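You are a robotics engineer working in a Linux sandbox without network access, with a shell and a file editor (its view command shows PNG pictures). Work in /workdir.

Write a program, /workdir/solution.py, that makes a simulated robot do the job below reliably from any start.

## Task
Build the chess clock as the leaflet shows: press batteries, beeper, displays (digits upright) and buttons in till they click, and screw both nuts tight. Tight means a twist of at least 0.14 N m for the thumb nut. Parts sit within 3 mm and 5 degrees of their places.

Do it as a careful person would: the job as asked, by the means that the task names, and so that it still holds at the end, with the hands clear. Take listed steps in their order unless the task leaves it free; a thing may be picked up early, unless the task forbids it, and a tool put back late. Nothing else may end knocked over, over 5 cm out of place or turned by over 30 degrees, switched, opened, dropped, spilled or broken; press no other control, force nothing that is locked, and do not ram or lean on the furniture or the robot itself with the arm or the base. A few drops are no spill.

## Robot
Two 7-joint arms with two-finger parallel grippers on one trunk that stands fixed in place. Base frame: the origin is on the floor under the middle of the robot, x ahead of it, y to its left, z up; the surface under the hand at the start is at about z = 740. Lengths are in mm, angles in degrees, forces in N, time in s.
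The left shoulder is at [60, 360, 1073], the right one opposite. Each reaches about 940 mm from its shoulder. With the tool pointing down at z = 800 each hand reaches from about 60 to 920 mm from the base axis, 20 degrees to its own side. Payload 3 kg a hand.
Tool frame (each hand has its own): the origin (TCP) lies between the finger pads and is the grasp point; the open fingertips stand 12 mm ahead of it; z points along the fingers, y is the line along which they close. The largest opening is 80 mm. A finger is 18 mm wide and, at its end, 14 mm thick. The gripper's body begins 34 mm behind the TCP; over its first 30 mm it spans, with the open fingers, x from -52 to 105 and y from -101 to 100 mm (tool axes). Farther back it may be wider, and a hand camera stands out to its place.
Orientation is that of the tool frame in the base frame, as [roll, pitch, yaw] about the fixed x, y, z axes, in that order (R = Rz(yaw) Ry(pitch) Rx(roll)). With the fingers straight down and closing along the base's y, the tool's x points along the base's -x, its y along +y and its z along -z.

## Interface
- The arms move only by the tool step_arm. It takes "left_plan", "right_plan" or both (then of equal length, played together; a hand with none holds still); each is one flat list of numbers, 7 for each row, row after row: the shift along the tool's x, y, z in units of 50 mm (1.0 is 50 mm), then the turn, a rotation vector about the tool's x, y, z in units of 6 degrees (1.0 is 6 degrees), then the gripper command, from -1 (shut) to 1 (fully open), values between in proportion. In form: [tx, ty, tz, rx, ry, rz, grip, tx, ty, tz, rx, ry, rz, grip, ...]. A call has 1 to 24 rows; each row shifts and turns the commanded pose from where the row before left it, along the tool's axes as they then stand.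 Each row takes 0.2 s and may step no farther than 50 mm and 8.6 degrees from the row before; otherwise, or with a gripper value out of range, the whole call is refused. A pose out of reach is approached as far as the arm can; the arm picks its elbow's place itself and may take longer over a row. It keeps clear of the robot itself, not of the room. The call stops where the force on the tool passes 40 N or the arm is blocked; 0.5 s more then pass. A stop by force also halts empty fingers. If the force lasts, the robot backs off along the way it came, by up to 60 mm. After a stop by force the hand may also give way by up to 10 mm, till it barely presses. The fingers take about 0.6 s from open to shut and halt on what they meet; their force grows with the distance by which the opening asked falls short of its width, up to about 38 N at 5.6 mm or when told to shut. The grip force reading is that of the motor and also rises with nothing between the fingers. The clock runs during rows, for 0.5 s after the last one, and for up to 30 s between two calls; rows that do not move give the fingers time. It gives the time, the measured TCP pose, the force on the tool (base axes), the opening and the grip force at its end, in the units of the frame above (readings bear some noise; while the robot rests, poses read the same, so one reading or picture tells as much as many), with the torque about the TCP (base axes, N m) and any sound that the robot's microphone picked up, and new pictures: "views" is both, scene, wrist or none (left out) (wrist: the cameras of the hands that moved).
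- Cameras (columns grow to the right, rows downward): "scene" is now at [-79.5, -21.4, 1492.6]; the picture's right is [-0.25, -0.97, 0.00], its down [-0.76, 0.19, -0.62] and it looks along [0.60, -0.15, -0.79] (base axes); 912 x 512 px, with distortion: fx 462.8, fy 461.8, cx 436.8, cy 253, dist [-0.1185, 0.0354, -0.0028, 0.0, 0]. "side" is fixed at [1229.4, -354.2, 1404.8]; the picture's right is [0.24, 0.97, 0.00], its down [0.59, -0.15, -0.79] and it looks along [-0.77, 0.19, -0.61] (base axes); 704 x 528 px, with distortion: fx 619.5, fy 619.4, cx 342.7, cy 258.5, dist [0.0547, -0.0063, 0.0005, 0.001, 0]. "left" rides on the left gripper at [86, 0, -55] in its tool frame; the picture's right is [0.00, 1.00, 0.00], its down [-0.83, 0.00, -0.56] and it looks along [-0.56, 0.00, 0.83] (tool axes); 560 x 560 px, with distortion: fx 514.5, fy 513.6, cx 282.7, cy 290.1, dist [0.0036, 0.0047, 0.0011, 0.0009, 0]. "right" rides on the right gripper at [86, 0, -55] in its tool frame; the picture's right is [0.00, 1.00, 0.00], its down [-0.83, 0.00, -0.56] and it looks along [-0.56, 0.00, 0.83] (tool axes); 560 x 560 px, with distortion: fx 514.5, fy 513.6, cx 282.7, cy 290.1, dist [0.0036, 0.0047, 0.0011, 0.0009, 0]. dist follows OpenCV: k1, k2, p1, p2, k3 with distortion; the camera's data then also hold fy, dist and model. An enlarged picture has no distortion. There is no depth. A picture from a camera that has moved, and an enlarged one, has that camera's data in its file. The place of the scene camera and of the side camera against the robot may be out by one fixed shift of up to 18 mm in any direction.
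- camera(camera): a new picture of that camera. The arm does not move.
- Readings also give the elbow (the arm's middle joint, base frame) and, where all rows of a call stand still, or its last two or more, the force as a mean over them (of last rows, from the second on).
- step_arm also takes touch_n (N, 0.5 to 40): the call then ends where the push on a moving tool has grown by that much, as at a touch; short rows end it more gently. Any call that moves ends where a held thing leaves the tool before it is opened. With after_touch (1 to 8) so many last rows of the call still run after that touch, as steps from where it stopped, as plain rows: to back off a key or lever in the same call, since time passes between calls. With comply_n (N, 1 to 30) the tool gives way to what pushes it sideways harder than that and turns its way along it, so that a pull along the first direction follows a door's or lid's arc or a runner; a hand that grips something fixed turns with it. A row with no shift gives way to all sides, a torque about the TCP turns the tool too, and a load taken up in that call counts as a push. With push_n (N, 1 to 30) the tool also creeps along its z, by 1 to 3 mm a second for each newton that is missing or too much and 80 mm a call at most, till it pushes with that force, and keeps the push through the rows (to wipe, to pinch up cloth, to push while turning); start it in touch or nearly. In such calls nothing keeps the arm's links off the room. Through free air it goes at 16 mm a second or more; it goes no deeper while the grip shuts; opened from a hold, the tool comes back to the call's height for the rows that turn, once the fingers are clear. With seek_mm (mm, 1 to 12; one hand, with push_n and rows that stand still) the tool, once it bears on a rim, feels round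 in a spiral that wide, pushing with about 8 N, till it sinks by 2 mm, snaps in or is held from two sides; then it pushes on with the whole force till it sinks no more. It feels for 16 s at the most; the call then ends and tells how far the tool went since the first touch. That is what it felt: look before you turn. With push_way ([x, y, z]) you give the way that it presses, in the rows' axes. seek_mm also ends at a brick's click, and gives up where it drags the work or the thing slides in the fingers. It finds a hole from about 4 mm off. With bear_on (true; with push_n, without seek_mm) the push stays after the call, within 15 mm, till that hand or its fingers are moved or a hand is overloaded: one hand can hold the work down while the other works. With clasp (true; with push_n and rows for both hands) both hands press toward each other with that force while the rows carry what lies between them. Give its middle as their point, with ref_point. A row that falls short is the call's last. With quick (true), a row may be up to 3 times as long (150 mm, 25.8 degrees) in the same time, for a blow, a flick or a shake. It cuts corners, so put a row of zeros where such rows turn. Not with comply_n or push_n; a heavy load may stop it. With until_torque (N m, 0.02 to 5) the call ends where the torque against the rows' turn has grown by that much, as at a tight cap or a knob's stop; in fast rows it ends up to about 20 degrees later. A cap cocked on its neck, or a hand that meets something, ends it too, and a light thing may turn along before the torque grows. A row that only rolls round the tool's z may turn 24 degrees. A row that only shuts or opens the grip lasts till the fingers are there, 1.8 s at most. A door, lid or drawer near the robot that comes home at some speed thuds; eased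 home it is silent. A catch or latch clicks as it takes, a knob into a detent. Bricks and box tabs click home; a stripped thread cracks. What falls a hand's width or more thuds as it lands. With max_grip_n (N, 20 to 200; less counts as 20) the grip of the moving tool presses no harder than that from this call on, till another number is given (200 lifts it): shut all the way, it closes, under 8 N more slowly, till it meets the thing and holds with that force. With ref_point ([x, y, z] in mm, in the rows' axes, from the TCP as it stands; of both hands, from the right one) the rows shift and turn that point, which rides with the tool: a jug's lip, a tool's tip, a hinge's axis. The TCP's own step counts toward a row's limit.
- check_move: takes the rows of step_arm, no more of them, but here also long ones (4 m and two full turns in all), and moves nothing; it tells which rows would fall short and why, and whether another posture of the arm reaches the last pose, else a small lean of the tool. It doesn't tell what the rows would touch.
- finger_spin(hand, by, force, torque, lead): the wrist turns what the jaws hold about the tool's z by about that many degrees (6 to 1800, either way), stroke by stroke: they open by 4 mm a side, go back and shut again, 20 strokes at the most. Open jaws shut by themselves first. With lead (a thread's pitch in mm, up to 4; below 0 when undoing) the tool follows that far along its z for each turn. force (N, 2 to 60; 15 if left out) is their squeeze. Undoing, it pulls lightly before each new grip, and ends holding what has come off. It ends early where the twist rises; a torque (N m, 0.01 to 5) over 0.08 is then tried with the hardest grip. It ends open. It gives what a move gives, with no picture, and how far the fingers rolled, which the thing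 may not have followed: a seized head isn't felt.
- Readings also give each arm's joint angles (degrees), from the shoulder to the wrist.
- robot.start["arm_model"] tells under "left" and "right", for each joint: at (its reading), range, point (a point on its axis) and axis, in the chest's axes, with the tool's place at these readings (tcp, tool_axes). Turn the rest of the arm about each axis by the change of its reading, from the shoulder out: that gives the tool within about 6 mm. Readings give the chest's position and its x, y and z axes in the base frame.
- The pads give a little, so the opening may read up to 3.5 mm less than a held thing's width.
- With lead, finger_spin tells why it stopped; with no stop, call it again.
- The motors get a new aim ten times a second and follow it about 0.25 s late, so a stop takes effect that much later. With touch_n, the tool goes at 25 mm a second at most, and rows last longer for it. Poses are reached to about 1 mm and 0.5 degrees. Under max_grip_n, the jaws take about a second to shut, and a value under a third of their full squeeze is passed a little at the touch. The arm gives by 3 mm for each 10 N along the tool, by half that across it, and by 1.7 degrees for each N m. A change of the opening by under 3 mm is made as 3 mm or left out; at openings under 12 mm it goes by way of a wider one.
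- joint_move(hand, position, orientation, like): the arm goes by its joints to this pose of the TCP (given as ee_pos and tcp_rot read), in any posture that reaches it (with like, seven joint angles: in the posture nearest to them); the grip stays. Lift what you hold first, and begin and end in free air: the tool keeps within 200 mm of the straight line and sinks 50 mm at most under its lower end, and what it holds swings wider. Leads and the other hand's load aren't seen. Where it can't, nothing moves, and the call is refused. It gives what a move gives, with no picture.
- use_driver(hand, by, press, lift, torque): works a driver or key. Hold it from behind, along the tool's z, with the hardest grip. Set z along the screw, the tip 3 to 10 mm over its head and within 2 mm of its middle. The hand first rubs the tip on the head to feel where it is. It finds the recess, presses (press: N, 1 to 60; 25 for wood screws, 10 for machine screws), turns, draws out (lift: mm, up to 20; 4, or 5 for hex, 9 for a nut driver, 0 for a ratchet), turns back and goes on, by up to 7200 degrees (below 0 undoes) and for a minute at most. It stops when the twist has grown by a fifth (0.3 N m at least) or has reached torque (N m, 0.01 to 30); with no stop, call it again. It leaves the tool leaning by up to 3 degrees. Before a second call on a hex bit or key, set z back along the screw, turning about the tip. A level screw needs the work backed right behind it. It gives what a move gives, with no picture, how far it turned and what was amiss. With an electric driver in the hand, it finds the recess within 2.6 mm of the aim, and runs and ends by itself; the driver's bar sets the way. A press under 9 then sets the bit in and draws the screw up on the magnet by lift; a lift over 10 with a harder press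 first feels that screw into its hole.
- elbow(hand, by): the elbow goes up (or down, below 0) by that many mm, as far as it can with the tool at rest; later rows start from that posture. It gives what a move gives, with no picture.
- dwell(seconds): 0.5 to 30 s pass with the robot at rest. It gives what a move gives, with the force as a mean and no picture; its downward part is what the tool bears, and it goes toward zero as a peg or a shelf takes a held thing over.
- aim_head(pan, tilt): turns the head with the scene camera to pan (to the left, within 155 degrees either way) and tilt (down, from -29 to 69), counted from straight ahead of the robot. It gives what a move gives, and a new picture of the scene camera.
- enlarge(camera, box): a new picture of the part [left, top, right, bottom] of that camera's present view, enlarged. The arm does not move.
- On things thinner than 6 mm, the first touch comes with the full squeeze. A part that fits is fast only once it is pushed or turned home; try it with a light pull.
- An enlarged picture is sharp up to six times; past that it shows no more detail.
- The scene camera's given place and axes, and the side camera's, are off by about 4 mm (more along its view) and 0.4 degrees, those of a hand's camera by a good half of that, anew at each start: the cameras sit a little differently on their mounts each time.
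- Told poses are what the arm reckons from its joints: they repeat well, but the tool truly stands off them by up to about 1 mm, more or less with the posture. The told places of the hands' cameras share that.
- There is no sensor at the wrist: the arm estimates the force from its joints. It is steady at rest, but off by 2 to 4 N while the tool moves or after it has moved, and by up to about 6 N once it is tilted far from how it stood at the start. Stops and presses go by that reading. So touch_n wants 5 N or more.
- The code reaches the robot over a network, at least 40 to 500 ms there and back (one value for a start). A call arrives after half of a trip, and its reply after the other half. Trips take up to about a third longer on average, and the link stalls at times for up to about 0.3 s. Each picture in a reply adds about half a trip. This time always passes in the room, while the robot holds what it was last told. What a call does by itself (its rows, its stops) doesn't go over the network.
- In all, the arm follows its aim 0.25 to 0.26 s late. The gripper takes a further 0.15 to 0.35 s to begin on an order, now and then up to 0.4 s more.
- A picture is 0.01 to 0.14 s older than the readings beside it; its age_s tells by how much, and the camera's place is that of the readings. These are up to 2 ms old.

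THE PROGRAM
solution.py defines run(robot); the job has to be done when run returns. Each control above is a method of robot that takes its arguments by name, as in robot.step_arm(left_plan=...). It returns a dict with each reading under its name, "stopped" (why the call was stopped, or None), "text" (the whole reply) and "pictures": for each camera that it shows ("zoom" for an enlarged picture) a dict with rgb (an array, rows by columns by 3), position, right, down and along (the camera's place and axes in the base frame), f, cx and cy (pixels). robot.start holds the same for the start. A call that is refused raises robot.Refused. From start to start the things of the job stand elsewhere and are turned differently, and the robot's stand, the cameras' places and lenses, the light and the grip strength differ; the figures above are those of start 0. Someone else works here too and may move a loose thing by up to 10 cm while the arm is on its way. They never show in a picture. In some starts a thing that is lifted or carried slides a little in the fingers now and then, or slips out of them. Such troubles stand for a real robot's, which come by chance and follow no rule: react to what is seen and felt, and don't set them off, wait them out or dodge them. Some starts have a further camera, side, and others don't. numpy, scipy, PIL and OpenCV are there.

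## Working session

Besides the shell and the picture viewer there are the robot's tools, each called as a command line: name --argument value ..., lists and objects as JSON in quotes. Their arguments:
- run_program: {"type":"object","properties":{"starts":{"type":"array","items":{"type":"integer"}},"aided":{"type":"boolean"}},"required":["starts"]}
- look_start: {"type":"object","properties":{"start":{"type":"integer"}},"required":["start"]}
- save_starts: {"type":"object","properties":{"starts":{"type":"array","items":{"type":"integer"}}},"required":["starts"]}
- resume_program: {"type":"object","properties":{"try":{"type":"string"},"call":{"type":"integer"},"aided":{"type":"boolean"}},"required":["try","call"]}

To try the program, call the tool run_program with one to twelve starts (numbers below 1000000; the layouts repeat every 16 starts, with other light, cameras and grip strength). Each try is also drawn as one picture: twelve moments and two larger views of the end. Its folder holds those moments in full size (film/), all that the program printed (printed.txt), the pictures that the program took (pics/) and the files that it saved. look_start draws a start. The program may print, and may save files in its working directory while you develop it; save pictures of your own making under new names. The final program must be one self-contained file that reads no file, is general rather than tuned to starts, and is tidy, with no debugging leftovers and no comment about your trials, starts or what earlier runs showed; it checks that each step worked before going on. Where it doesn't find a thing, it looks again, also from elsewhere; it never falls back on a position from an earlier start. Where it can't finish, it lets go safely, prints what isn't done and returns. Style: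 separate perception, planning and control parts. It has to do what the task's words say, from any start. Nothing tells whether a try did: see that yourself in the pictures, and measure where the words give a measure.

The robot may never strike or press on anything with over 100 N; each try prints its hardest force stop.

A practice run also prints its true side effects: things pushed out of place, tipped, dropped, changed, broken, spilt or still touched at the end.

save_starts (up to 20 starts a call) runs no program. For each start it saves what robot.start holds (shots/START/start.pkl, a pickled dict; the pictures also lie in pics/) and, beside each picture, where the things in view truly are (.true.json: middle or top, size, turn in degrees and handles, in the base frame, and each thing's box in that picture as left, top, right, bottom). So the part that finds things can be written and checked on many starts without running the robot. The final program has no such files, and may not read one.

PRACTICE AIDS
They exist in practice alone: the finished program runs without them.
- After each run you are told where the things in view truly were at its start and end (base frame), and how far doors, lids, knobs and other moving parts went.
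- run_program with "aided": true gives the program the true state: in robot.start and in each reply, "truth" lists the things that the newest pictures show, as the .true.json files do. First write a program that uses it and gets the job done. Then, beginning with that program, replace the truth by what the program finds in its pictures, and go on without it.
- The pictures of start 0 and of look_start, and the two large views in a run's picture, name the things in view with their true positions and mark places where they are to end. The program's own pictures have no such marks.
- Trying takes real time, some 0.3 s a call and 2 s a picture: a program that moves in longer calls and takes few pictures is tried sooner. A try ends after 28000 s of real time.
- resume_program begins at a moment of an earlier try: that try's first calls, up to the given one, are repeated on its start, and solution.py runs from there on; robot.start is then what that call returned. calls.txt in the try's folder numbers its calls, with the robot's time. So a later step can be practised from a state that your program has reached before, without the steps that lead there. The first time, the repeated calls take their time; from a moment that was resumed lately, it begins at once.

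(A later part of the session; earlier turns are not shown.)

```bash
cd /workdir && cat src/30_view.py src/32_search.py
```

```text
class View:
    """An undistorted picture with its camera; correction is the camera's error on its mount."""

    def __init__(self, picture, correction=None, palette=None):
        self.focal = np.array([picture["f"], picture.get("fy", picture["f"])], float)
        self.centre = np.array([picture["cx"], picture["cy"]], float)
        self.rgb = np.ascontiguousarray(picture["rgb"])
        if "dist" in picture:
            matrix = np.diag([*self.focal, 1.0])
            matrix[:2, 2] = self.centre
            self.rgb = cv2.undistort(self.rgb, matrix, np.array(picture["dist"], float))
        self.size = np.array(self.rgb.shape[1::-1])
        self.told = camera_pose(picture)
        self.camera = self.told @ (correction or Pose())
        self.smooth = cv2.GaussianBlur(self.rgb.astype(np.float32), (0, 0), 0.8)
        self.palette = palette or Palette(self.rgb)
        self.screens = []                   # (shape, pose) of things that hide parts of the view

    def screened(self, screens):
        """The same view with more things in the way."""
        view = copy.copy(self)
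        view.screens = self.screens + screens
        return view

    def project(self, points):
        local = self.camera.inverse()(points)
        return local[..., :2] / np.maximum(local[..., 2:], 1e-3) * self.focal + self.centre

    def rays(self, pixels):
        """Directions through the pixels, each one unit deep."""
        flat = (np.asarray(pixels, float) - self.centre) / self.focal
        return np.concatenate([flat, np.ones_like(flat[..., :1])], -1) @ self.camera.R.T

    def at_height(self, pixels, z):
        rays = self.rays(pixels)
        return self.camera.p + rays * ((z - self.camera.p[2]) / rays[..., 2:])

    def depth(self, points):
        return (np.asarray(points, float) - self.camera.p) @ self.camera.R[:, 2]

    def scale(self, point):
        """Pixels per mm at that point."""
        return float(self.focal[0] / max(self.depth(point), 1.0))

    def contains(self, pixels, margin=0.0):
        return ((pixels >= margin) & (pixels <= self.size - 1 - margin)).all(-1)

    def hidden(self, points, skin=-0.6):
        covered = np.zeros(len(points), bool)
        for shape, pose in self.screens:
            inverse = pose.inverse()
            covered |= shape.hides(inverse(self.camera.p), inverse(points), skin)
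        return covered

    def shows(self, points):
        points = np.atleast_2d(points)
        return self.contains(self.project(points)) & ~self.hidden(points)

    def expected_colours(self, shape, pose, pixels):
        """The colours that the shape would give these pixels."""
        names = shape.colours_along(pose.inverse()(self.camera.p), self.rays(pixels.reshape(-1, 2)) @ pose.R)
        return names.reshape(pixels.shape[:-1])

    def colours(self, pixels):
        return self.palette.shares(sample(self.smooth, pixels))


def camera_pose(picture):
    axes = np.array([picture["right"], picture["down"], picture["along"]], float).T
    left, _, right = np.linalg.svd(axes)
    return Pose(picture["position"], left @ right)


def stitched(pictures):
    """One picture from enlarged parts of the same view."""
    focal = float(np.median([picture["f"] for picture in pictures]))
    spans = [np.array([[0, 0], np.array(picture["rgb"].shape[1::-1]) - 1]) - [picture["cx"], picture["cy"]]
             for picture in pictures]
    corners = np.vstack([span * focal / picture["f"] for span, picture in zip(spans, pictures)])
    centre, size = -corners.min(0), np.ptp(corners, axis=0).astype(int)
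    rgb = np.zeros((size[1], size[0], 3), np.uint8)
    for picture in pictures:
        gain = focal / picture["f"]
        shift = centre - gain * np.array([picture["cx"], picture["cy"]])
        cv2.warpAffine(np.ascontiguousarray(picture["rgb"]), np.c_[gain * np.eye(2), shift], size.tolist(),
                       rgb, cv2.INTER_LINEAR, cv2.BORDER_TRANSPARENT)
    return {**pictures[0], "rgb": rgb, "f": focal, "cx": centre[0], "cy": centre[1]}


def sample(image, pixels):
    """Bilinear values of an image at a two-dimensional array of pixel places."""
    pixels = pixels.astype(np.float32)
    return cv2.remap(image, pixels[..., 0], pixels[..., 1], cv2.INTER_LINEAR,
                     borderMode=cv2.BORDER_REPLICATE)


def pixel_grid(low, high, step):
    return np.stack(np.meshgrid(np.arange(low[0], high[0], step), np.arange(low[1], high[1], step)), -1)


class Edges:
    """The edge points of a shape that a view shows, and where the picture has their edges."""

    def __init__(self, view, shape, pose):
        self.view, self.shape, self.pose = view, shape, pose
        self.scale = view.scale(pose.p)
        eye = pose.inverse()(view.camera.p)
        sharp, tangents, shifts = shape.edges(eye)
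        points = sharp + shifts
        pixels = view.project(pose(points))
        along = view.project(pose(points + 0.1 * tangents)) - pixels
        keep = view.contains(pixels, 4) & (np.linalg.norm(along, axis=1) > 0.025 * self.scale)
        keep[keep] = ~shape.hides(eye, sharp[keep]) & ~view.hidden(pose(sharp[keep]))
        self.points, self.pixels = points[keep], pixels[keep]
        self.normals = unit(along[keep]) @ np.array([[0.0, 1.0], [-1.0, 0.0]])
        self.found = np.zeros(len(self.points))
        self.weights = np.zeros(len(self.points))

    def __len__(self):
        return len(self.points)

    def _profiles(self, offsets, breadth):
        sideways = self.normals[:, ::-1] * [1, -1]
        line = self.pixels[:, None] + offsets[None, :, None] * self.normals[:, None]
        return sum(sample(self.view.smooth, line + shift * sideways[:, None])
                   for shift in (-breadth, 0, breadth)) / 3

    def match_colour(self, reach):
        """Finds along each normal, within reach (mm), where the colours change as they should."""
        sides = [self.view.expected_colours(self.shape, self.pose, self.pixels + step * self.scale * self.normals)
                 for step in (-0.7, 0.7)]
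        before, after = (np.maximum(colour_weights(names, self.shape.colour), 0) for names in sides)
        pitch = max(0.6, reach * self.scale / 14)
        depth = max(3, int(round(1.2 * self.scale / pitch)))
        count = int(np.ceil(reach * self.scale / pitch)) + depth
        offsets = (np.arange(2 * count) - count + 0.5) * pitch
        profile = np.einsum("pok,pk->po", self.view.palette.shares(self._profiles(offsets, 1.0)), before - after)
        sums = np.pad(np.cumsum(profile, 1), ((0, 0), (1, 0)))
        drop = (2 * sums[:, depth:-depth] - sums[:, :-2 * depth] - sums[:, 2 * depth:]) / depth
        places = np.arange(depth - count, count - depth + 1) * pitch
        best = (drop * np.exp(-0.7 * (places / (reach * self.scale)) ** 2)).argmax(1)
        self.found = places[best]
        self.weights = np.clip((drop[np.arange(len(best)), best] - 0.2) / 0.3, 0, 1)

    def evidence(self, reach, pitch):
        """For each point and each offset along its normal (pixels), how clear a step lies there."""
        count = int(np.ceil(reach / pitch)) + 2
        profile = self._profiles(np.arange(-count, count + 1) * pitch, 1.5)
        slope = np.linalg.norm(profile[:, 2:] - profile[:, :-2], axis=2)
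        peak = (slope[:, 1:-1] >= slope[:, :-2]) & (slope[:, 1:-1] > slope[:, 2:])
        excess = np.maximum(slope[:, 1:-1] - 2 * np.median(slope), 0)
        return peak * excess / (excess + 8)

    def match_contrast(self, reach):
        """Finds along each normal, within reach (mm), the clearest step in the picture."""
        reach = max(1.5, reach * self.scale)
        pitch = max(0.5, reach / 12)
        count = int(np.ceil(reach / pitch)) + 3
        offsets = np.arange(-count, count + 1) * pitch
        profile = self._profiles(offsets, 1.5)
        slope = np.linalg.norm(profile[:, 4:] - profile[:, :-4], axis=2)
        middle, places = slope[:, 1:-1], offsets[3:-3]
        peak = (middle >= slope[:, :-2]) & (middle > slope[:, 2:])
        best = (peak * np.sqrt(middle) * np.exp(-(places / reach) ** 2)).argmax(1)
        rows = np.arange(len(best))
        before, top, after = slope[rows, best], slope[rows, best + 1], slope[rows, best + 2]
        bend = np.minimum(before - 2 * top + after, -1e-6)
        self.found = places[best] + pitch * np.clip((before - after) / (2 * bend), -0.5, 0.5)
        self.weights = peak[rows, best] * np.clip((top - 4.0) / 14.0, 0, 1)

    def misses(self, pose):
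        """How far, in pixels, the edges at this pose lie from those found."""
        return ((self.view.project(pose(self.points)) - self.pixels) * self.normals).sum(1) - self.found

    def slopes(self, pose):
        """Change of the misses with a nudge of the pose."""
        view, world = self.view, pose(self.points)
        local = view.camera.inverse()(world)
        scaled = self.normals * view.focal / local[:, 2:]
        gradient = np.c_[scaled, -(scaled * local[:, :2]).sum(1) / local[:, 2]] @ view.camera.R.T
        return np.c_[gradient, np.radians(np.cross(world - pose.p, gradient))]

    def trust(self, misses, reach):
        """Least-squares weights that pass over stray matches; the wider the search, the less."""
        noise = max(0.6, 0.4 * reach * self.scale)
        return self.weights / (1 + (misses / noise) ** 2) ** 2 / (2 * noise) ** 2


def matched_edges(views, shape, pose, by_colour, reach):
    """For each view that shows the shape, its edges with their matches."""
    edges = [seen for seen in (Edges(view, shape, pose) for view in views) if len(seen)]
    for seen in edges:
        (seen.match_colour if by_colour else seen.match_contrast)(reach)
    return edges


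ROUGH_STAGES = [(True, 6.0), (True, 3.5), (True, 2.0), (True, 1.2)]
FINE_STAGES = [(False, 1.0), (False, 0.7), (False, 0.45), (False, 0.35)]


def fit(views, shape, pose, spread, stages=ROUGH_STAGES + FINE_STAGES, prior=None):
    """The pose at which the shape's edges meet the pictures'; spread is the doubt about prior."""
    prior, firmness = prior or pose, np.diag(np.asarray(spread, float) ** -2)
    for by_colour, reach in stages:
        edges = matched_edges(views, shape, pose, by_colour, reach)
        for _ in range(3):
            matrix, pull = firmness.copy(), firmness @ prior.offset_from(pose)
            for seen in edges:
                misses, slopes = seen.misses(pose), seen.slopes(pose)
                weighted = slopes.T * seen.trust(misses, reach)
                matrix += weighted @ slopes
                pull -= weighted @ misses
            pose = pose.nudged(np.linalg.solve(matrix, pull))
    return pose


def edge_support(views, shape, pose):
    """The share of the shape's visible edges that the pictures bear out."""
    shares = [seen.weights * np.exp(-(seen.found / max(1.2, 0.4 * seen.scale)) ** 2)
              for seen in matched_edges(views, shape, pose, False, 0.8)]
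    return float(np.concatenate(shares).mean()) if shares else 0.0


def vote(views, shape, pose, spread):
    """The pose, within about that spread, at which most of the shape's edges fall on the pictures'."""
    spread, pitch, half = np.asarray(spread, float), 0.15, 40
    edges = [seen for seen in (Edges(view, shape, pose) for view in views) if len(seen)]
    if not edges:
        return pose
    table = np.vstack([seen.evidence(half * pitch * seen.scale - 1e-6, pitch * seen.scale) for seen in edges])
    slopes = np.vstack([seen.slopes(pose) / seen.scale for seen in edges])
    every = len(table) // 400 + 1
    table, slopes = table[::every], slopes[::every]
    random, rows = np.random.default_rng(0), np.arange(len(table))
    best, scatter = np.zeros((1, 6)), np.diag(spread ** 2)
    for blur in (0.7, 0.5, 0.35, 0.25, 0.2):
        blurred = np.max([np.roll(table, step, 1) * np.exp(-0.5 * (step * pitch / blur) ** 2) for step in range(-9, 10)], 0)
        steps = best[random.integers(len(best), size=3000)] + random.multivariate_normal(np.zeros(6), scatter, 3000)
        steps = np.vstack([best, np.zeros(6), steps])
        columns = np.round(steps @ slopes.T / pitch).astype(int).clip(-half, half) + half
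        scores = blurred[rows, columns].mean(1) - 0.004 * ((steps / spread) ** 2).sum(1)
        best = steps[np.argsort(-scores)[:40]]
        scatter = np.linalg.inv(slopes.T @ slopes / len(slopes) / (0.3 * blur) ** 2 + np.diag(4 / spread ** 2))
    return pose.nudged(best[0])


def refine(views, shape, pose, spread):
    """The fit that begins where the vote falls."""
    return fit(views, shape, vote(views, shape, pose, spread), spread, FINE_STAGES[2:], pose)


class Sighting:
    """A pose of a kind of thing, and how well a view bears it out (1 is perfect)."""

    def __init__(self, kind, pose, score):
        self.kind, self.pose, self.score = kind, pose, score

    @property
    def centre(self):
        return self.pose(self.kind.middle)


class Stencil:
    """The colours that a shape gives a coarse grid of pixels, with a rim of ground round it."""

    CELLS = 40

    def __init__(self, view, kind, pose):
        centre = pose(kind.middle)
        self.step = view.scale(centre) * kind.span / self.CELLS
        self.origin = view.project(centre)
        corners = (view.project(pose(kind.shape.corners)) - self.origin) / self.step
        self.low = np.floor(corners.min(0).clip(-self.CELLS)).astype(int) - 3
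        self.cells = pixel_grid(self.low, corners.max(0).clip(None, self.CELLS) + 4, 1)
        self.pixels = self.origin + self.step * self.cells
        names = view.expected_colours(kind.shape, pose, self.pixels)
        near = cv2.dilate((names != "").astype(np.uint8), np.ones((5, 5), np.uint8)) > 0
        self.weights = colour_weights(names, kind.shape.colour) * near[..., None]
        groups = [(names == name) & near for name in np.unique(names) if name != "any"]
        whole = sum(np.sqrt(group.sum()) for group in groups if (self.weights[group] > 0).any())
        for group in groups:
            own = (self.weights[group] > 0).any()
            self.weights[group] /= np.sqrt(group.sum()) * whole if own else 1.6 * max(group.sum(), 20)


def visible_colours(view, pixels, depth):
    """Colour shares at the pixels, and which of the pixels show things at that depth at all."""
    points = view.camera.p + depth * view.rays(pixels.reshape(-1, 2))
    free = view.contains(pixels) & ~view.hidden(points).reshape(pixels.shape[:-1])
    return view.colours(pixels), free


def colour_support(view, kind, pose):
    """How well the colours in the picture agree with the shape at that pose."""
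    stencil = Stencil(view, kind, pose)
    shares, free = visible_colours(view, stencil.pixels, view.depth(pose(kind.middle)))
    seen = np.maximum(stencil.weights[free], 0).sum()
    return float((stencil.weights * shares)[free].sum() / max(seen, 0.4))


def mark_support(view, shape, pose):
    """From -1 to 1: whether the shape's dark marks are there, if the view can show them."""
    contrasts = []
    for pair in shape.marks:
        pair = np.array(pair, float)
        if view.shows(pose(pair)).all() and not shape.hides(pose.inverse()(view.camera.p), pair, 0).any():
            dark, light = tints(sample(view.smooth, view.project(pose(pair))[None]))[0, :, 2]
            contrasts.append(np.clip((light - dark) / 0.2 - 1, -1, 1))
    return float(np.mean(contrasts)) if contrasts else 0.0


def judge(view, kind, pose):
    score = (colour_support(view, kind, pose) + edge_support([view], kind.shape, pose)) / 2
    return Sighting(kind, pose, score + 0.1 * mark_support(view, kind.shape, pose))


def rest_poses(kind, rest, yaws):
    if kind.round and rest.tilt % 180 < 1:
        yaws = [0]
    return [flat_pose([0, 0, 0], yaw) @ rest for yaw in yaws]


def stencil_matches(view, kind, pixel, floor, reach, poses):
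    """For each resting pose, its best place within reach (mm) of a pixel, with its score."""
    matches, seen = [], {}
    for pose in poses:
        middle = pose(kind.middle)
        level_z = floor + middle[2]
        centre = view.at_height(pixel, level_z)
        stencil = Stencil(view, kind, pose.shifted(centre - middle))
        shift = int(reach * Stencil.CELLS / kind.span) + 1
        edge = Stencil.CELLS + 5 + shift
        if round(level_z) not in seen:
            pixels = pixel + stencil.step * pixel_grid([-edge] * 2, [edge + 1] * 2, 1)
            shares, free = visible_colours(view, pixels, view.depth(centre))
            seen[round(level_z)] = np.where(free[..., None], shares, np.float32(0.3))
        left, top = stencil.low + edge - shift
        rows, columns = np.array(stencil.weights.shape[:2]) + 2 * shift
        window = seen[round(level_z)][top:top + rows, left:left + columns]
        scores = sum(cv2.matchTemplate(np.ascontiguousarray(window[..., index]),
                                       np.ascontiguousarray(stencil.weights[..., index]), cv2.TM_CCORR)
                     for index in np.flatnonzero(stencil.weights.any((0, 1))))
        _, score, _, cell = cv2.minMaxLoc(scores)
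        found = view.at_height(pixel + stencil.step * (np.array(cell) - shift), level_z)
        matches.append((score, pose.shifted(found - middle)))
    return matches


def resting_spread(kind):
    return [10, 10, 0.4 + kind.sway * kind.span / 200, kind.sway, kind.sway, 15]


def stages_for(kind):
    """Matching stages that begin with a reach to suit the kind's size."""
    wide = [(True, kind.span * share) for share in (0.06, 0.04) if kind.span * share > 6]
    return wide + [stage for stage in ROUGH_STAGES if stage[1] < kind.span / 7] + FINE_STAGES[:3]


def best_near(view, kind, pixel, floor, reach, yaws=range(0, 360, 12)):
    """The best sighting of a kind within reach (mm) of a pixel, resting on that floor."""
    rivals = []
    for rest in kind.rests:
        matches = stencil_matches(view, kind, pixel, floor, reach, rest_poses(kind, rest, yaws))
        score, pose = max(matches, key=lambda match: match[0])
        rivals.append((score, pose, rest))
        turned = [match for match in matches if abs(wrap(turn_of(match[1].R @ pose.R.T)[2])) > 150]
        if turned and kind is not BATTERY and kind is not ROCKER:
            rivals.append((*max(turned, key=lambda match: match[0]), rest))
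    bar = max(0.2, max(rival[0] for rival in rivals) - 0.2)
    sightings = []
    for score, pose, rest in rivals:
        if score >= bar:
            pose = fit([view], kind.shape, pose, resting_spread(kind), stages_for(kind))
            sightings.append(judge(view, kind, pose))
            sightings[-1].score -= 0.0 if rest is kind.rests[0] else 0.03
    return max(sightings, key=lambda sighting: sighting.score, default=None)


class ColourMap:
    """A view's colours at a coarse pitch, with what is already accounted for struck out."""

    def __init__(self, view, pitch):
        self.view = view
        self.step = pitch * view.scale(view.at_height(view.size / 2, TABLE_Z))
        self.pixels = pixel_grid([0, 0], view.size, self.step)
        self.shares = view.colours(self.pixels)
        self.open = np.ones(self.pixels.shape[:2], bool)

    def strike(self, shape, pose, grounds=(), margin=2):
        """Strikes out a thing, but for those of its colours on which another thing would show."""
        corners = self.view.project(pose(shape.corners))
        inside = np.ones_like(self.open)
        if self.view.depth(pose(shape.corners)).min() > 1:
            inside = ((self.pixels >= corners.min(0)) & (self.pixels <= corners.max(0))).all(-1)
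        covered = np.zeros(self.open.shape, np.uint8)
        covered[inside] = ~np.isin(self.view.expected_colours(shape, pose, self.pixels[inside]), ("", *grounds))
        self.open &= cv2.dilate(covered, np.ones((2 * margin + 1,) * 2, np.uint8)) == 0

    def blobs(self, colours, least, solid=False):
        """Middle pixel and size (mm) of each patch of these colours with at least that area (mm2)."""
        share = sum(self.shares[..., COLOURS.index(colour)] for colour in colours)
        mask = ((cv2.blur(share, (3, 3)) > 0.45) & self.open).astype(np.uint8)
        if solid:
            mask = cv2.morphologyEx(mask, cv2.MORPH_OPEN, np.ones((7, 7), np.uint8))
        _, _, stats, middles = cv2.connectedComponentsWithStats(mask)
        found = []
        for (*_, width, height, area), middle in zip(stats[1:], middles[1:]):
            pixel = middle * self.step
            pitch = self.step / self.view.scale(self.view.at_height(pixel, TABLE_Z))
            if area * pitch ** 2 >= least:
                found.append((pixel, max(width, height) * pitch))
        return found
```

```bash
cd /workdir && cat src/34_calibrate.py src/36_world.py src/50_kin.py src/52_grasps.py
```

```text
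def calibrate(views, targets, doubt):
    """A camera's error on its mount, known to doubt (mm), and the poses of what it sees.

    Each target is a shape, its rough pose and the spread of that pose.
    """
    spreads = [[doubt] * 3 + [0.4] * 3] + [[0.2] * 3 + [0.04] * 3] * len(views)
    spreads += [spread for _, _, spread in targets]
    firmness = np.array(spreads, float).ravel() ** -2
    state, first_target = np.zeros((len(spreads), 6)), 1 + len(views)
    start = views[0].told.inverse() @ views[0].camera

    def arrange():
        correction = start.nudged(state[0])
        for view, error in zip(views, state[1:]):
            view.camera = view.told.nudged(error) @ correction
        return correction, [pose.nudged(step) for (_, pose, _), step in zip(targets, state[first_target:])]

    for by_colour, reach in ROUGH_STAGES + FINE_STAGES:
        matches = [(index, seen) for index, pose in enumerate(arrange()[1])
                   for seen in matched_edges(views, targets[index][0], pose, by_colour, reach)]
        for _ in range(3):
            poses = arrange()[1]
            matrix, pull = np.diag(firmness), -firmness * state.ravel()
            for index, seen in matches:
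                misses, camera = seen.misses(poses[index]), seen.view.camera
                slopes = np.zeros((len(seen), *state.shape))
                slopes[:, first_target + index] = seen.slopes(poses[index])
                shift = -slopes[:, first_target + index, :3]
                swing = np.radians(np.cross(poses[index](seen.points) - camera.p, shift))
                slopes[:, 0] = np.c_[shift @ seen.view.told.R, swing @ seen.view.told.R]
                slopes[:, 1 + views.index(seen.view)] = np.c_[shift, swing]
                slopes = slopes.reshape(len(seen), -1)
                weighted = slopes.T * seen.trust(misses, reach)
                matrix += weighted @ slopes
                pull -= weighted @ misses
            state += np.linalg.solve(matrix, pull).reshape(state.shape)
    return arrange()


class Thing:
    """Something on the table; doubt is how far (mm) its pose may be out."""

    def __init__(self, kind, pose, doubt=2.0):
        self.kind, self.pose, self.doubt = kind, pose, doubt

    @property
    def centre(self):
        return self.pose(self.kind.middle)

    @property
    def outline(self):
        return self.pose(self.kind.shape.corners)

    @property
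    def screen(self):
        return self.kind.shape, self.pose

    def distance(self, points):
        return self.kind.shape.distance(self.pose.inverse()(np.atleast_2d(points)))


class World:
    """What is known of the table: its outline, the things on it and how far the clock is built."""

    LEAST_SCORE = 0.5

    def __init__(self):
        self.outline = None
        self.things = []
        self.clock = Thing(CASE, Pose())    # its kind grows with each part that goes in
        self.seated = {}                    # slot: the part's pose in the case's frame

    def of_kind(self, *kinds):
        return [thing for thing in self.things if thing.kind in kinds]

    def others(self, *skipped):
        return [thing for thing in self.things if thing not in skipped]

    def still_loose(self, kind):
        return kind.count - sum(slot.kind is kind for slot in self.seated)

    def seat(self, slot, pose):
        """Takes a part into the clock's shape."""
        self.seated[slot] = pose
        shape = case_shape()
        for done, place in self.seated.items():
            shape.include(done.kind.shape, place)
        self.clock.kind = Kind("clock", shape)

    def inside_by(self, point):
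        """How far within the table's edge a point lies."""
        return cv2.pointPolygonTest(self.outline, (float(point[0]), float(point[1])), True)

    def floor_under(self, point):
        probe = [point[0], point[1], TABLE_Z + TRAY_HEIGHT / 2]
        on_tray = any(tray.distance(probe)[0] < 0 for tray in self.of_kind(*TRAYS))
        return TABLE_Z + TRAY_HEIGHT * on_tray

    def find_table(self, view):
        colours = ColourMap(view, 3.0)
        blue = (colours.shares[..., COLOURS.index("table")] > 0.5).astype(np.uint8)
        _, labels, stats, _ = cv2.connectedComponentsWithStats(
            cv2.morphologyEx(blue, cv2.MORPH_OPEN, np.ones((3, 3), np.uint8)))
        points = view.at_height(colours.pixels[labels == 1 + stats[1:, 4].argmax()], TABLE_Z)
        self.outline = cv2.convexHull(points[:, :2].astype(np.float32))[:, 0]

    def table_map(self, view, pitch, known=()):
        """A colour map of the table alone, without the view's screens and the known things."""
        colours = ColourMap(view, pitch)
        points = view.at_height(colours.pixels, TABLE_Z + 5)
        for a, b in zip(self.outline, np.roll(self.outline, -1, axis=0)):
            colours.open &= (points[..., :2] - a) @ [a[1] - b[1], b[0] - a[0]] >= 0
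        for shape, pose in view.screens:
            colours.strike(shape, pose, margin=5)
        for thing in known:
            strike_thing(colours, thing)
        return colours

    def find_leaflet(self, view):
        blobs = self.table_map(view, 3.0).blobs(["white"], 12000)
        sightings = [best_near(view, LEAFLET, pixel, TABLE_Z, 220, range(-132, -47, 6)) for pixel, _ in blobs]
        return best_of(sightings, 1, 0.4)

    def find(self, colours, kind, count):
        """The best sightings of a kind among what the colour map leaves open."""
        sightings = []
        for pixel, size in colours.blobs([kind.shape.colour], 0.06 * kind.span ** 2 / (1 + 2 * (kind is ROCKER))):
            floor = self.floor_under(colours.view.at_height(pixel, TABLE_Z + 15))
            reach = max(0.3 * kind.span, min(size / 2, kind.span) - 0.2 * kind.span)
            sightings.append(best_near(colours.view, kind, pixel, floor, reach))
        return best_of(sightings, count, self.LEAST_SCORE - 0.1 * (kind.span > 150))

    def survey(self, wide, close):
        """Finds everything anew in a wide and a close picture of the whole table."""
        self.find_table(wide)
        self.things = [Thing(LEAFLET, found.pose, 8.0) for found in self.find_leaflet(wide)]
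        colours = self.table_map(close, 1.3, self.things)
        for kind in [*TRAYS, self.clock.kind, *PARTS]:
            for found in self.find(colours, kind, self.still_loose(kind)):
                thing = self.clock if kind is self.clock.kind else Thing(kind, found.pose)
                thing.pose, thing.doubt = found.pose, 2.0
                self.things.append(thing)
                strike_thing(colours, thing)

    def sight(self, view, thing, reach):
        """The thing's best sighting near where it is believed to be, if that is good enough."""
        kind = thing.kind
        rivals = [judge(view, kind, fit([view], kind.shape, thing.pose, resting_spread(kind), stages_for(kind)))]
        if reach:
            floors = {self.floor_under(thing.centre + 12 * level(angle)) for angle in range(0, 360, 90)}
            rivals += [best_near(view, kind, view.project(thing.centre), floor, reach) for floor in floors]
        return next(iter(best_of(rivals, 1, self.LEAST_SCORE)), None)

    def measured(self, views, thing):
        """The thing's pose from several views: flat on its floor, unless they speak against it."""
        kind = thing.kind
        free = fit(views, kind.shape, thing.pose, [3, 3, 2, *[2 + kind.sway] * 2, 5], ROUGH_STAGES[3:] + FINE_STAGES)
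        flat = fit(views, kind.shape, grounded(kind, free), [3, 3, 0.02, 0.02, 0.02, 5], ROUGH_STAGES[3:] + FINE_STAGES)
        return flat if edge_support(views, kind.shape, flat) > 0.93 * edge_support(views, kind.shape, free) else free

    def guided_frame(self, views, base):
        """The case's frame, shifted by as much as the part of that kind sits off its place."""
        slot = next((slot for slot in self.seated if slot.kind is base), None)
        if slot is None:
            return self.clock.pose
        views = [view.screened([(done.kind.shape, self.clock.pose @ pose) for done, pose in self.seated.items()
                                if done is not slot] + [(CASE.shape, self.clock.pose)]) for view in views]
        pose = fit(views, base.shape, self.clock.pose @ self.seated[slot], [0.6, 0.6, 0.2, 0.1, 0.1, 0.4], FINE_STAGES)
        return pose @ slot.pose.inverse()

    def strangers(self, view, point, radius):
        """Whether something that is not accounted for shows near a point."""
        colours = self.table_map(view, 1.0)
        for thing in self.others(*self.of_kind(*TRAYS)):
            colours.strike(*thing.screen, margin=int(3 + 2 * thing.doubt))
        blobs = [blob for name in ("red", "green", "glass", "orange", "brass", "cream", "white")
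                 for blob in colours.blobs([name], 90, solid=True)]
        return any(np.linalg.norm(view.at_height(pixel, point[2]) - point) < radius for pixel, _ in blobs)


def grounded(kind, pose):
    """The nearest pose in which a thing lies flat on the table or on a tray."""
    rest = min(kind.rests, key=lambda rest: abs(rest.tilt - pose.tilt) + abs(rest.p[2] + TABLE_Z - pose.p[2]) / 10)
    floor = TABLE_Z + TRAY_HEIGHT * (pose.p[2] - rest.p[2] > TABLE_Z + TRAY_HEIGHT / 2)
    axis = 2 if 1 < rest.tilt < 179 else 0
    return flat_pose([*pose.p[:2], floor], heading(pose.R[:, axis]) - heading(rest.R[:, axis])) @ rest


def held_pose(view, kind, believed):
    """A thing's pose in the fingers, from a view in the tool frame."""
    firm = fit([view], kind.shape, believed, [0.5, 0.3, 0.3, 0.3, 0.7, 0.3], FINE_STAGES)
    loose = fit([view], kind.shape, believed, [4, 0.3, 4, 0.3, 8, 0.3], stages_for(kind))
    return firm


def strike_thing(colours, thing):
    if thing.kind is LEAFLET:
        colours.strike(*thing.screen, margin=6)
    else:
        colours.strike(*thing.screen, ("wood", "red", "green") if thing.kind.span > 150 else ())


def best_of(sightings, count, least):
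    """The best so many of the sightings that are good enough and lie apart."""
    kept = []
    for sighting in sorted(filter(None, sightings), key=lambda sighting: -sighting.score):
        apart = all(np.linalg.norm(sighting.centre - other.centre) > 11 for other in kept)
        if sighting.score >= least and apart:
            kept.append(sighting)
    return kept[:count]


# ======================================================================================
# Planning: reach, clearance and the choice of grasps
# ======================================================================================


class Kinematics:
    """One arm's joints, from the robot's own description of them."""

    EASY = np.array([0.0, 25.0, 0.0, 110.0, 0.0, 50.0, -45.0])
    STIFFNESS = np.array([0.25, 0.2, 1.0, 0.2, 0.3, 0.2, 0.1])

    def __init__(self, model, chest):
        self.rest = np.array(model["at"], float)
        self.limits = np.array(model["range"], float)
        self.points = chest(model["point"])
        self.axes = unit(model["axis"]) @ chest.R.T
        self.tool = chest @ Pose(model["tcp"], unit(model["tool_axes"]).T)
        self.shoulder = self.points[0]
        self.efforts = {}

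    def chain(self, joints):
        """Points on the joint axes, the axes and the tool's pose."""
        moved, points, axes = Pose(), [], []
        for point, axis, rot in zip(self.points, self.axes,
                                    turn(self.axes * (joints - self.rest)[:, None])):
            points.append(moved(point))
            axes.append(moved.R @ axis)
            moved = moved @ Pose(point - rot @ point, rot)
        return np.array(points), np.array(axes), moved @ self.tool

    def strain(self, joints):
        """How awkward a posture is: far from the easy one, near a limit, or stretched out."""
        room = np.minimum(joints - self.limits[:, 0], self.limits[:, 1] - joints)
        return float(np.linalg.norm(self.STIFFNESS * (joints - self.EASY))
                     + 2 * np.maximum(25 - room, 0).sum() + 2 * max(60 - joints[3], 0))

    def settle(self, target, seed, bias=None, margin=7.0):
        """Joints that reach target, found from seed and drawn towards bias; None if it fails."""
        low, high = self.limits[:, 0] + margin, self.limits[:, 1] - margin
        low[3] = max(low[3], 36.0)
        bias = self.EASY if bias is None else bias
        joints = np.clip(seed, low, high)
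        for step in range(40):
            points, axes, tool = self.chain(joints)
            miss = target.offset_from(tool) * [1, 1, 1, 4, 4, 4]
            slopes = np.vstack([np.radians(np.cross(axes, tool.p - points)).T, 4 * axes.T])
            pull = (0.05 * self.STIFFNESS) ** 2
            change, free = np.zeros(7), np.ones(7, bool)
            for _ in range(3):
                part = slopes[:, free]
                change[:] = 0
                change[free] = np.linalg.solve(
                    part.T @ part + np.diag(pull[free] + 0.002 + 1e-3 * np.linalg.norm(miss)),
                    part.T @ miss + (pull * (bias - joints))[free])
                stuck = ((joints <= low) & (change < 0)) | ((joints >= high) & (change > 0))
                if not stuck.any():
                    break
                free &= ~stuck
            change *= min(1.0, 30 / max(np.abs(change).max(), 1e-9))
            joints = np.clip(joints + change, low, high)
            if np.abs(change).max() < 0.3:
                break
        miss = target.offset_from(self.chain(joints)[2])
        return joints if np.linalg.norm(miss[:3]) < 1.5 and np.linalg.norm(miss[3:]) < 1 else None

    def posture(self, target):
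        """The least awkward joints for a tool pose, or None where it is out of reach."""
        wrist = target.p - 207 * target.R[:, 2]
        if np.linalg.norm(wrist - self.shoulder) > 810:
            return None
        seed = self.EASY.copy()
        seed[0] = heading(wrist - self.shoulder) * self.axes[0, 2]
        _, axes, tool = self.chain(seed)
        tipped = shortest_turn(tool.R[:, 2], target.R[:, 2])
        roll = turn_of(target.R @ (tipped @ tool.R).T) @ (tipped @ axes[6])
        found = []
        for last in seed[6] + roll + np.array([-360.0, 0.0, 360.0]):
            if self.limits[6, 0] - 50 < last < self.limits[6, 1] + 50:
                found.append(self.settle(target, np.r_[seed[:6], last]))
        return min((joints for joints in found if joints is not None), key=self.strain, default=None)

    def effort(self, target):
        """The cost of reaching a tool pose; endless where it is out of reach."""
        key = tuple(np.round(np.r_[target.p / 4, target.R[:, 1:].ravel() * 20]).astype(int))
        if key not in self.efforts:
            joints = self.posture(target)
            self.efforts[key] = np.inf if joints is None else self.strain(joints) / 10
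        return self.efforts[key]


class Grasp:
    """The tool's pose in a part's frame, the part's width between the pads, and a cost."""

    def __init__(self, pose, width, cost=0.0):
        self.pose, self.width, self.cost = pose, width, cost


def pinches(site, inward, across, width, depths, cost=0.0):
    """Grasps that close along across, with the fingertips at each depth inward of the site."""
    grasps = []
    for (rank, depth), lean, sign in itertools.product(enumerate(depths), (0, -12, 12, -24, 24), (1, -1)):
        axes = np.c_[np.cross(sign * across, inward), sign * across, inward] @ turn([0, lean, 0])
        reach = (depth - 9 * abs(np.sin(np.radians(lean)))) / np.cos(np.radians(lean))
        if reach > 2:
            pose = Pose(site, axes).advanced(reach - FINGERTIP)
            grasps.append(Grasp(pose, width, cost + 1.5 * rank + abs(lean) / 6))
    return grasps


def from_above(x, y, z, across, width, depths, cost=0.0):
    return pinches([x, y, z], -Z_AXIS, across, width, depths, cost)


def from_end(z, inward, width, depths):
    """Along a round part's axis."""
    return [grasp for angle in range(0, 180, 15)
            for grasp in pinches([0, 0, z], inward * Z_AXIS, level(angle), width, depths)]


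def from_side(z, width, depths, cost=0.0):
    """On the flanks of a round part that lies with its x down."""
    return pinches([0, 0, z], X_AXIS, Y_AXIS, width, depths, cost)


def by_ends(z, length, depths):
    """On the two ends of a round part that lies with its x down."""
    return [grasp for y in (0, -4, 4)
            for grasp in pinches([0, y, z], X_AXIS, Z_AXIS, length, depths, 2 + abs(y) / 2)]


def plunger_grasps():
    return from_end(37, -1, 22, [11]) + from_end(0, 1, 8, [14]) + from_side(12, 8, [4, 2.5])


GRASPS = {
    CASE: [*(grasp for side in (-1, 1) for grasp in from_above(0, side * 48.5, 26, Y_AXIS, 3, [13], 1 + side)),
           *from_above(0, 34, 34, Y_AXIS, 20.5, [12], 3),
           *(grasp for side in (-1, 1) for grasp in from_above(side * 83.5, -10, 26, X_AXIS, 3, [13], 6))],
    BEEPER: from_end(15, -1, 16, [9.5, 7.5]) + from_end(0, 1, 16, [6]) + from_side(-2.5, 16, [6]),
    BATTERY: [*(grasp for z in (0, -10, 10) for grasp in from_side(z, 14.5, [4, 5.5, 2.5], abs(z) / 3)),
              *by_ends(0, 50, [5.5, 3])],
    BOARD: from_above(0, 12, 14, X_AXIS, 16, [8]) + from_above(0, 12, 14, Y_AXIS, 24, [9], 0.5),
    DISPLAY: [*(grasp for x in (0, -12, 12) for grasp in from_above(x, 0, 14, Y_AXIS, 23.8, [6.2, 10], abs(x) / 3)),
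              *from_above(0, 0, 14, X_AXIS, 57.8, [10, 7])],
    BUTTON: [*from_end(22, -1, 13, [7.3]), *from_end(0, 1, 13, [10]), *from_side(2.5, 13, [5, 3]),
             *from_side(11, 13, [5, 3], 1), *by_ends(11, 22, [5.5, 3])],
    ROCKER: [grasp for x in (-20, 20) for grasp in from_above(x, 0, 5, Y_AXIS, 9.5, [7])],
    COVER: [*(grasp for x in (0, -25, 25) for grasp in from_above(x, 34, 28, Y_AXIS, 24, [11], abs(x) / 10)),
            *from_above(0, -2, 15, X_AXIS, 23.6, [11], 2)],
    NUT: [*from_end(14, -1, 19.7, [7.5, 5]), *from_end(0, 1, 19.7, [7.5]), *from_side(-1.5, 19.7, [6]),
          *from_side(9, 19.7, [6], 1), *by_ends(7, 14, [6])],
    WHITE_PLUNGER: plunger_grasps(),
    BLACK_PLUNGER: plunger_grasps(),
}


def rolled(kind, pose, down, ahead):
    """The same pose of a round part, with its x down where it lies and ahead where it stands."""
    if not kind.round:
        return pose
    towards = down if abs(pose.R[:, 2] @ down) < 0.7 else ahead
    return Pose(pose.p, pose.R @ turn([0, 0, heading(towards @ pose.R)]))


class Load:
    """A thing between the pads, with its pose in the tool frame."""

    def __init__(self, thing, pose, width):
        self.thing, self.kind, self.width = thing, thing.kind, width
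        self.pose = rolled(thing.kind, pose, Z_AXIS, X_AXIS)

    def tool_for(self, pose):
        """The tool's pose that puts the thing at that pose."""
        return pose @ self.pose.inverse()
```

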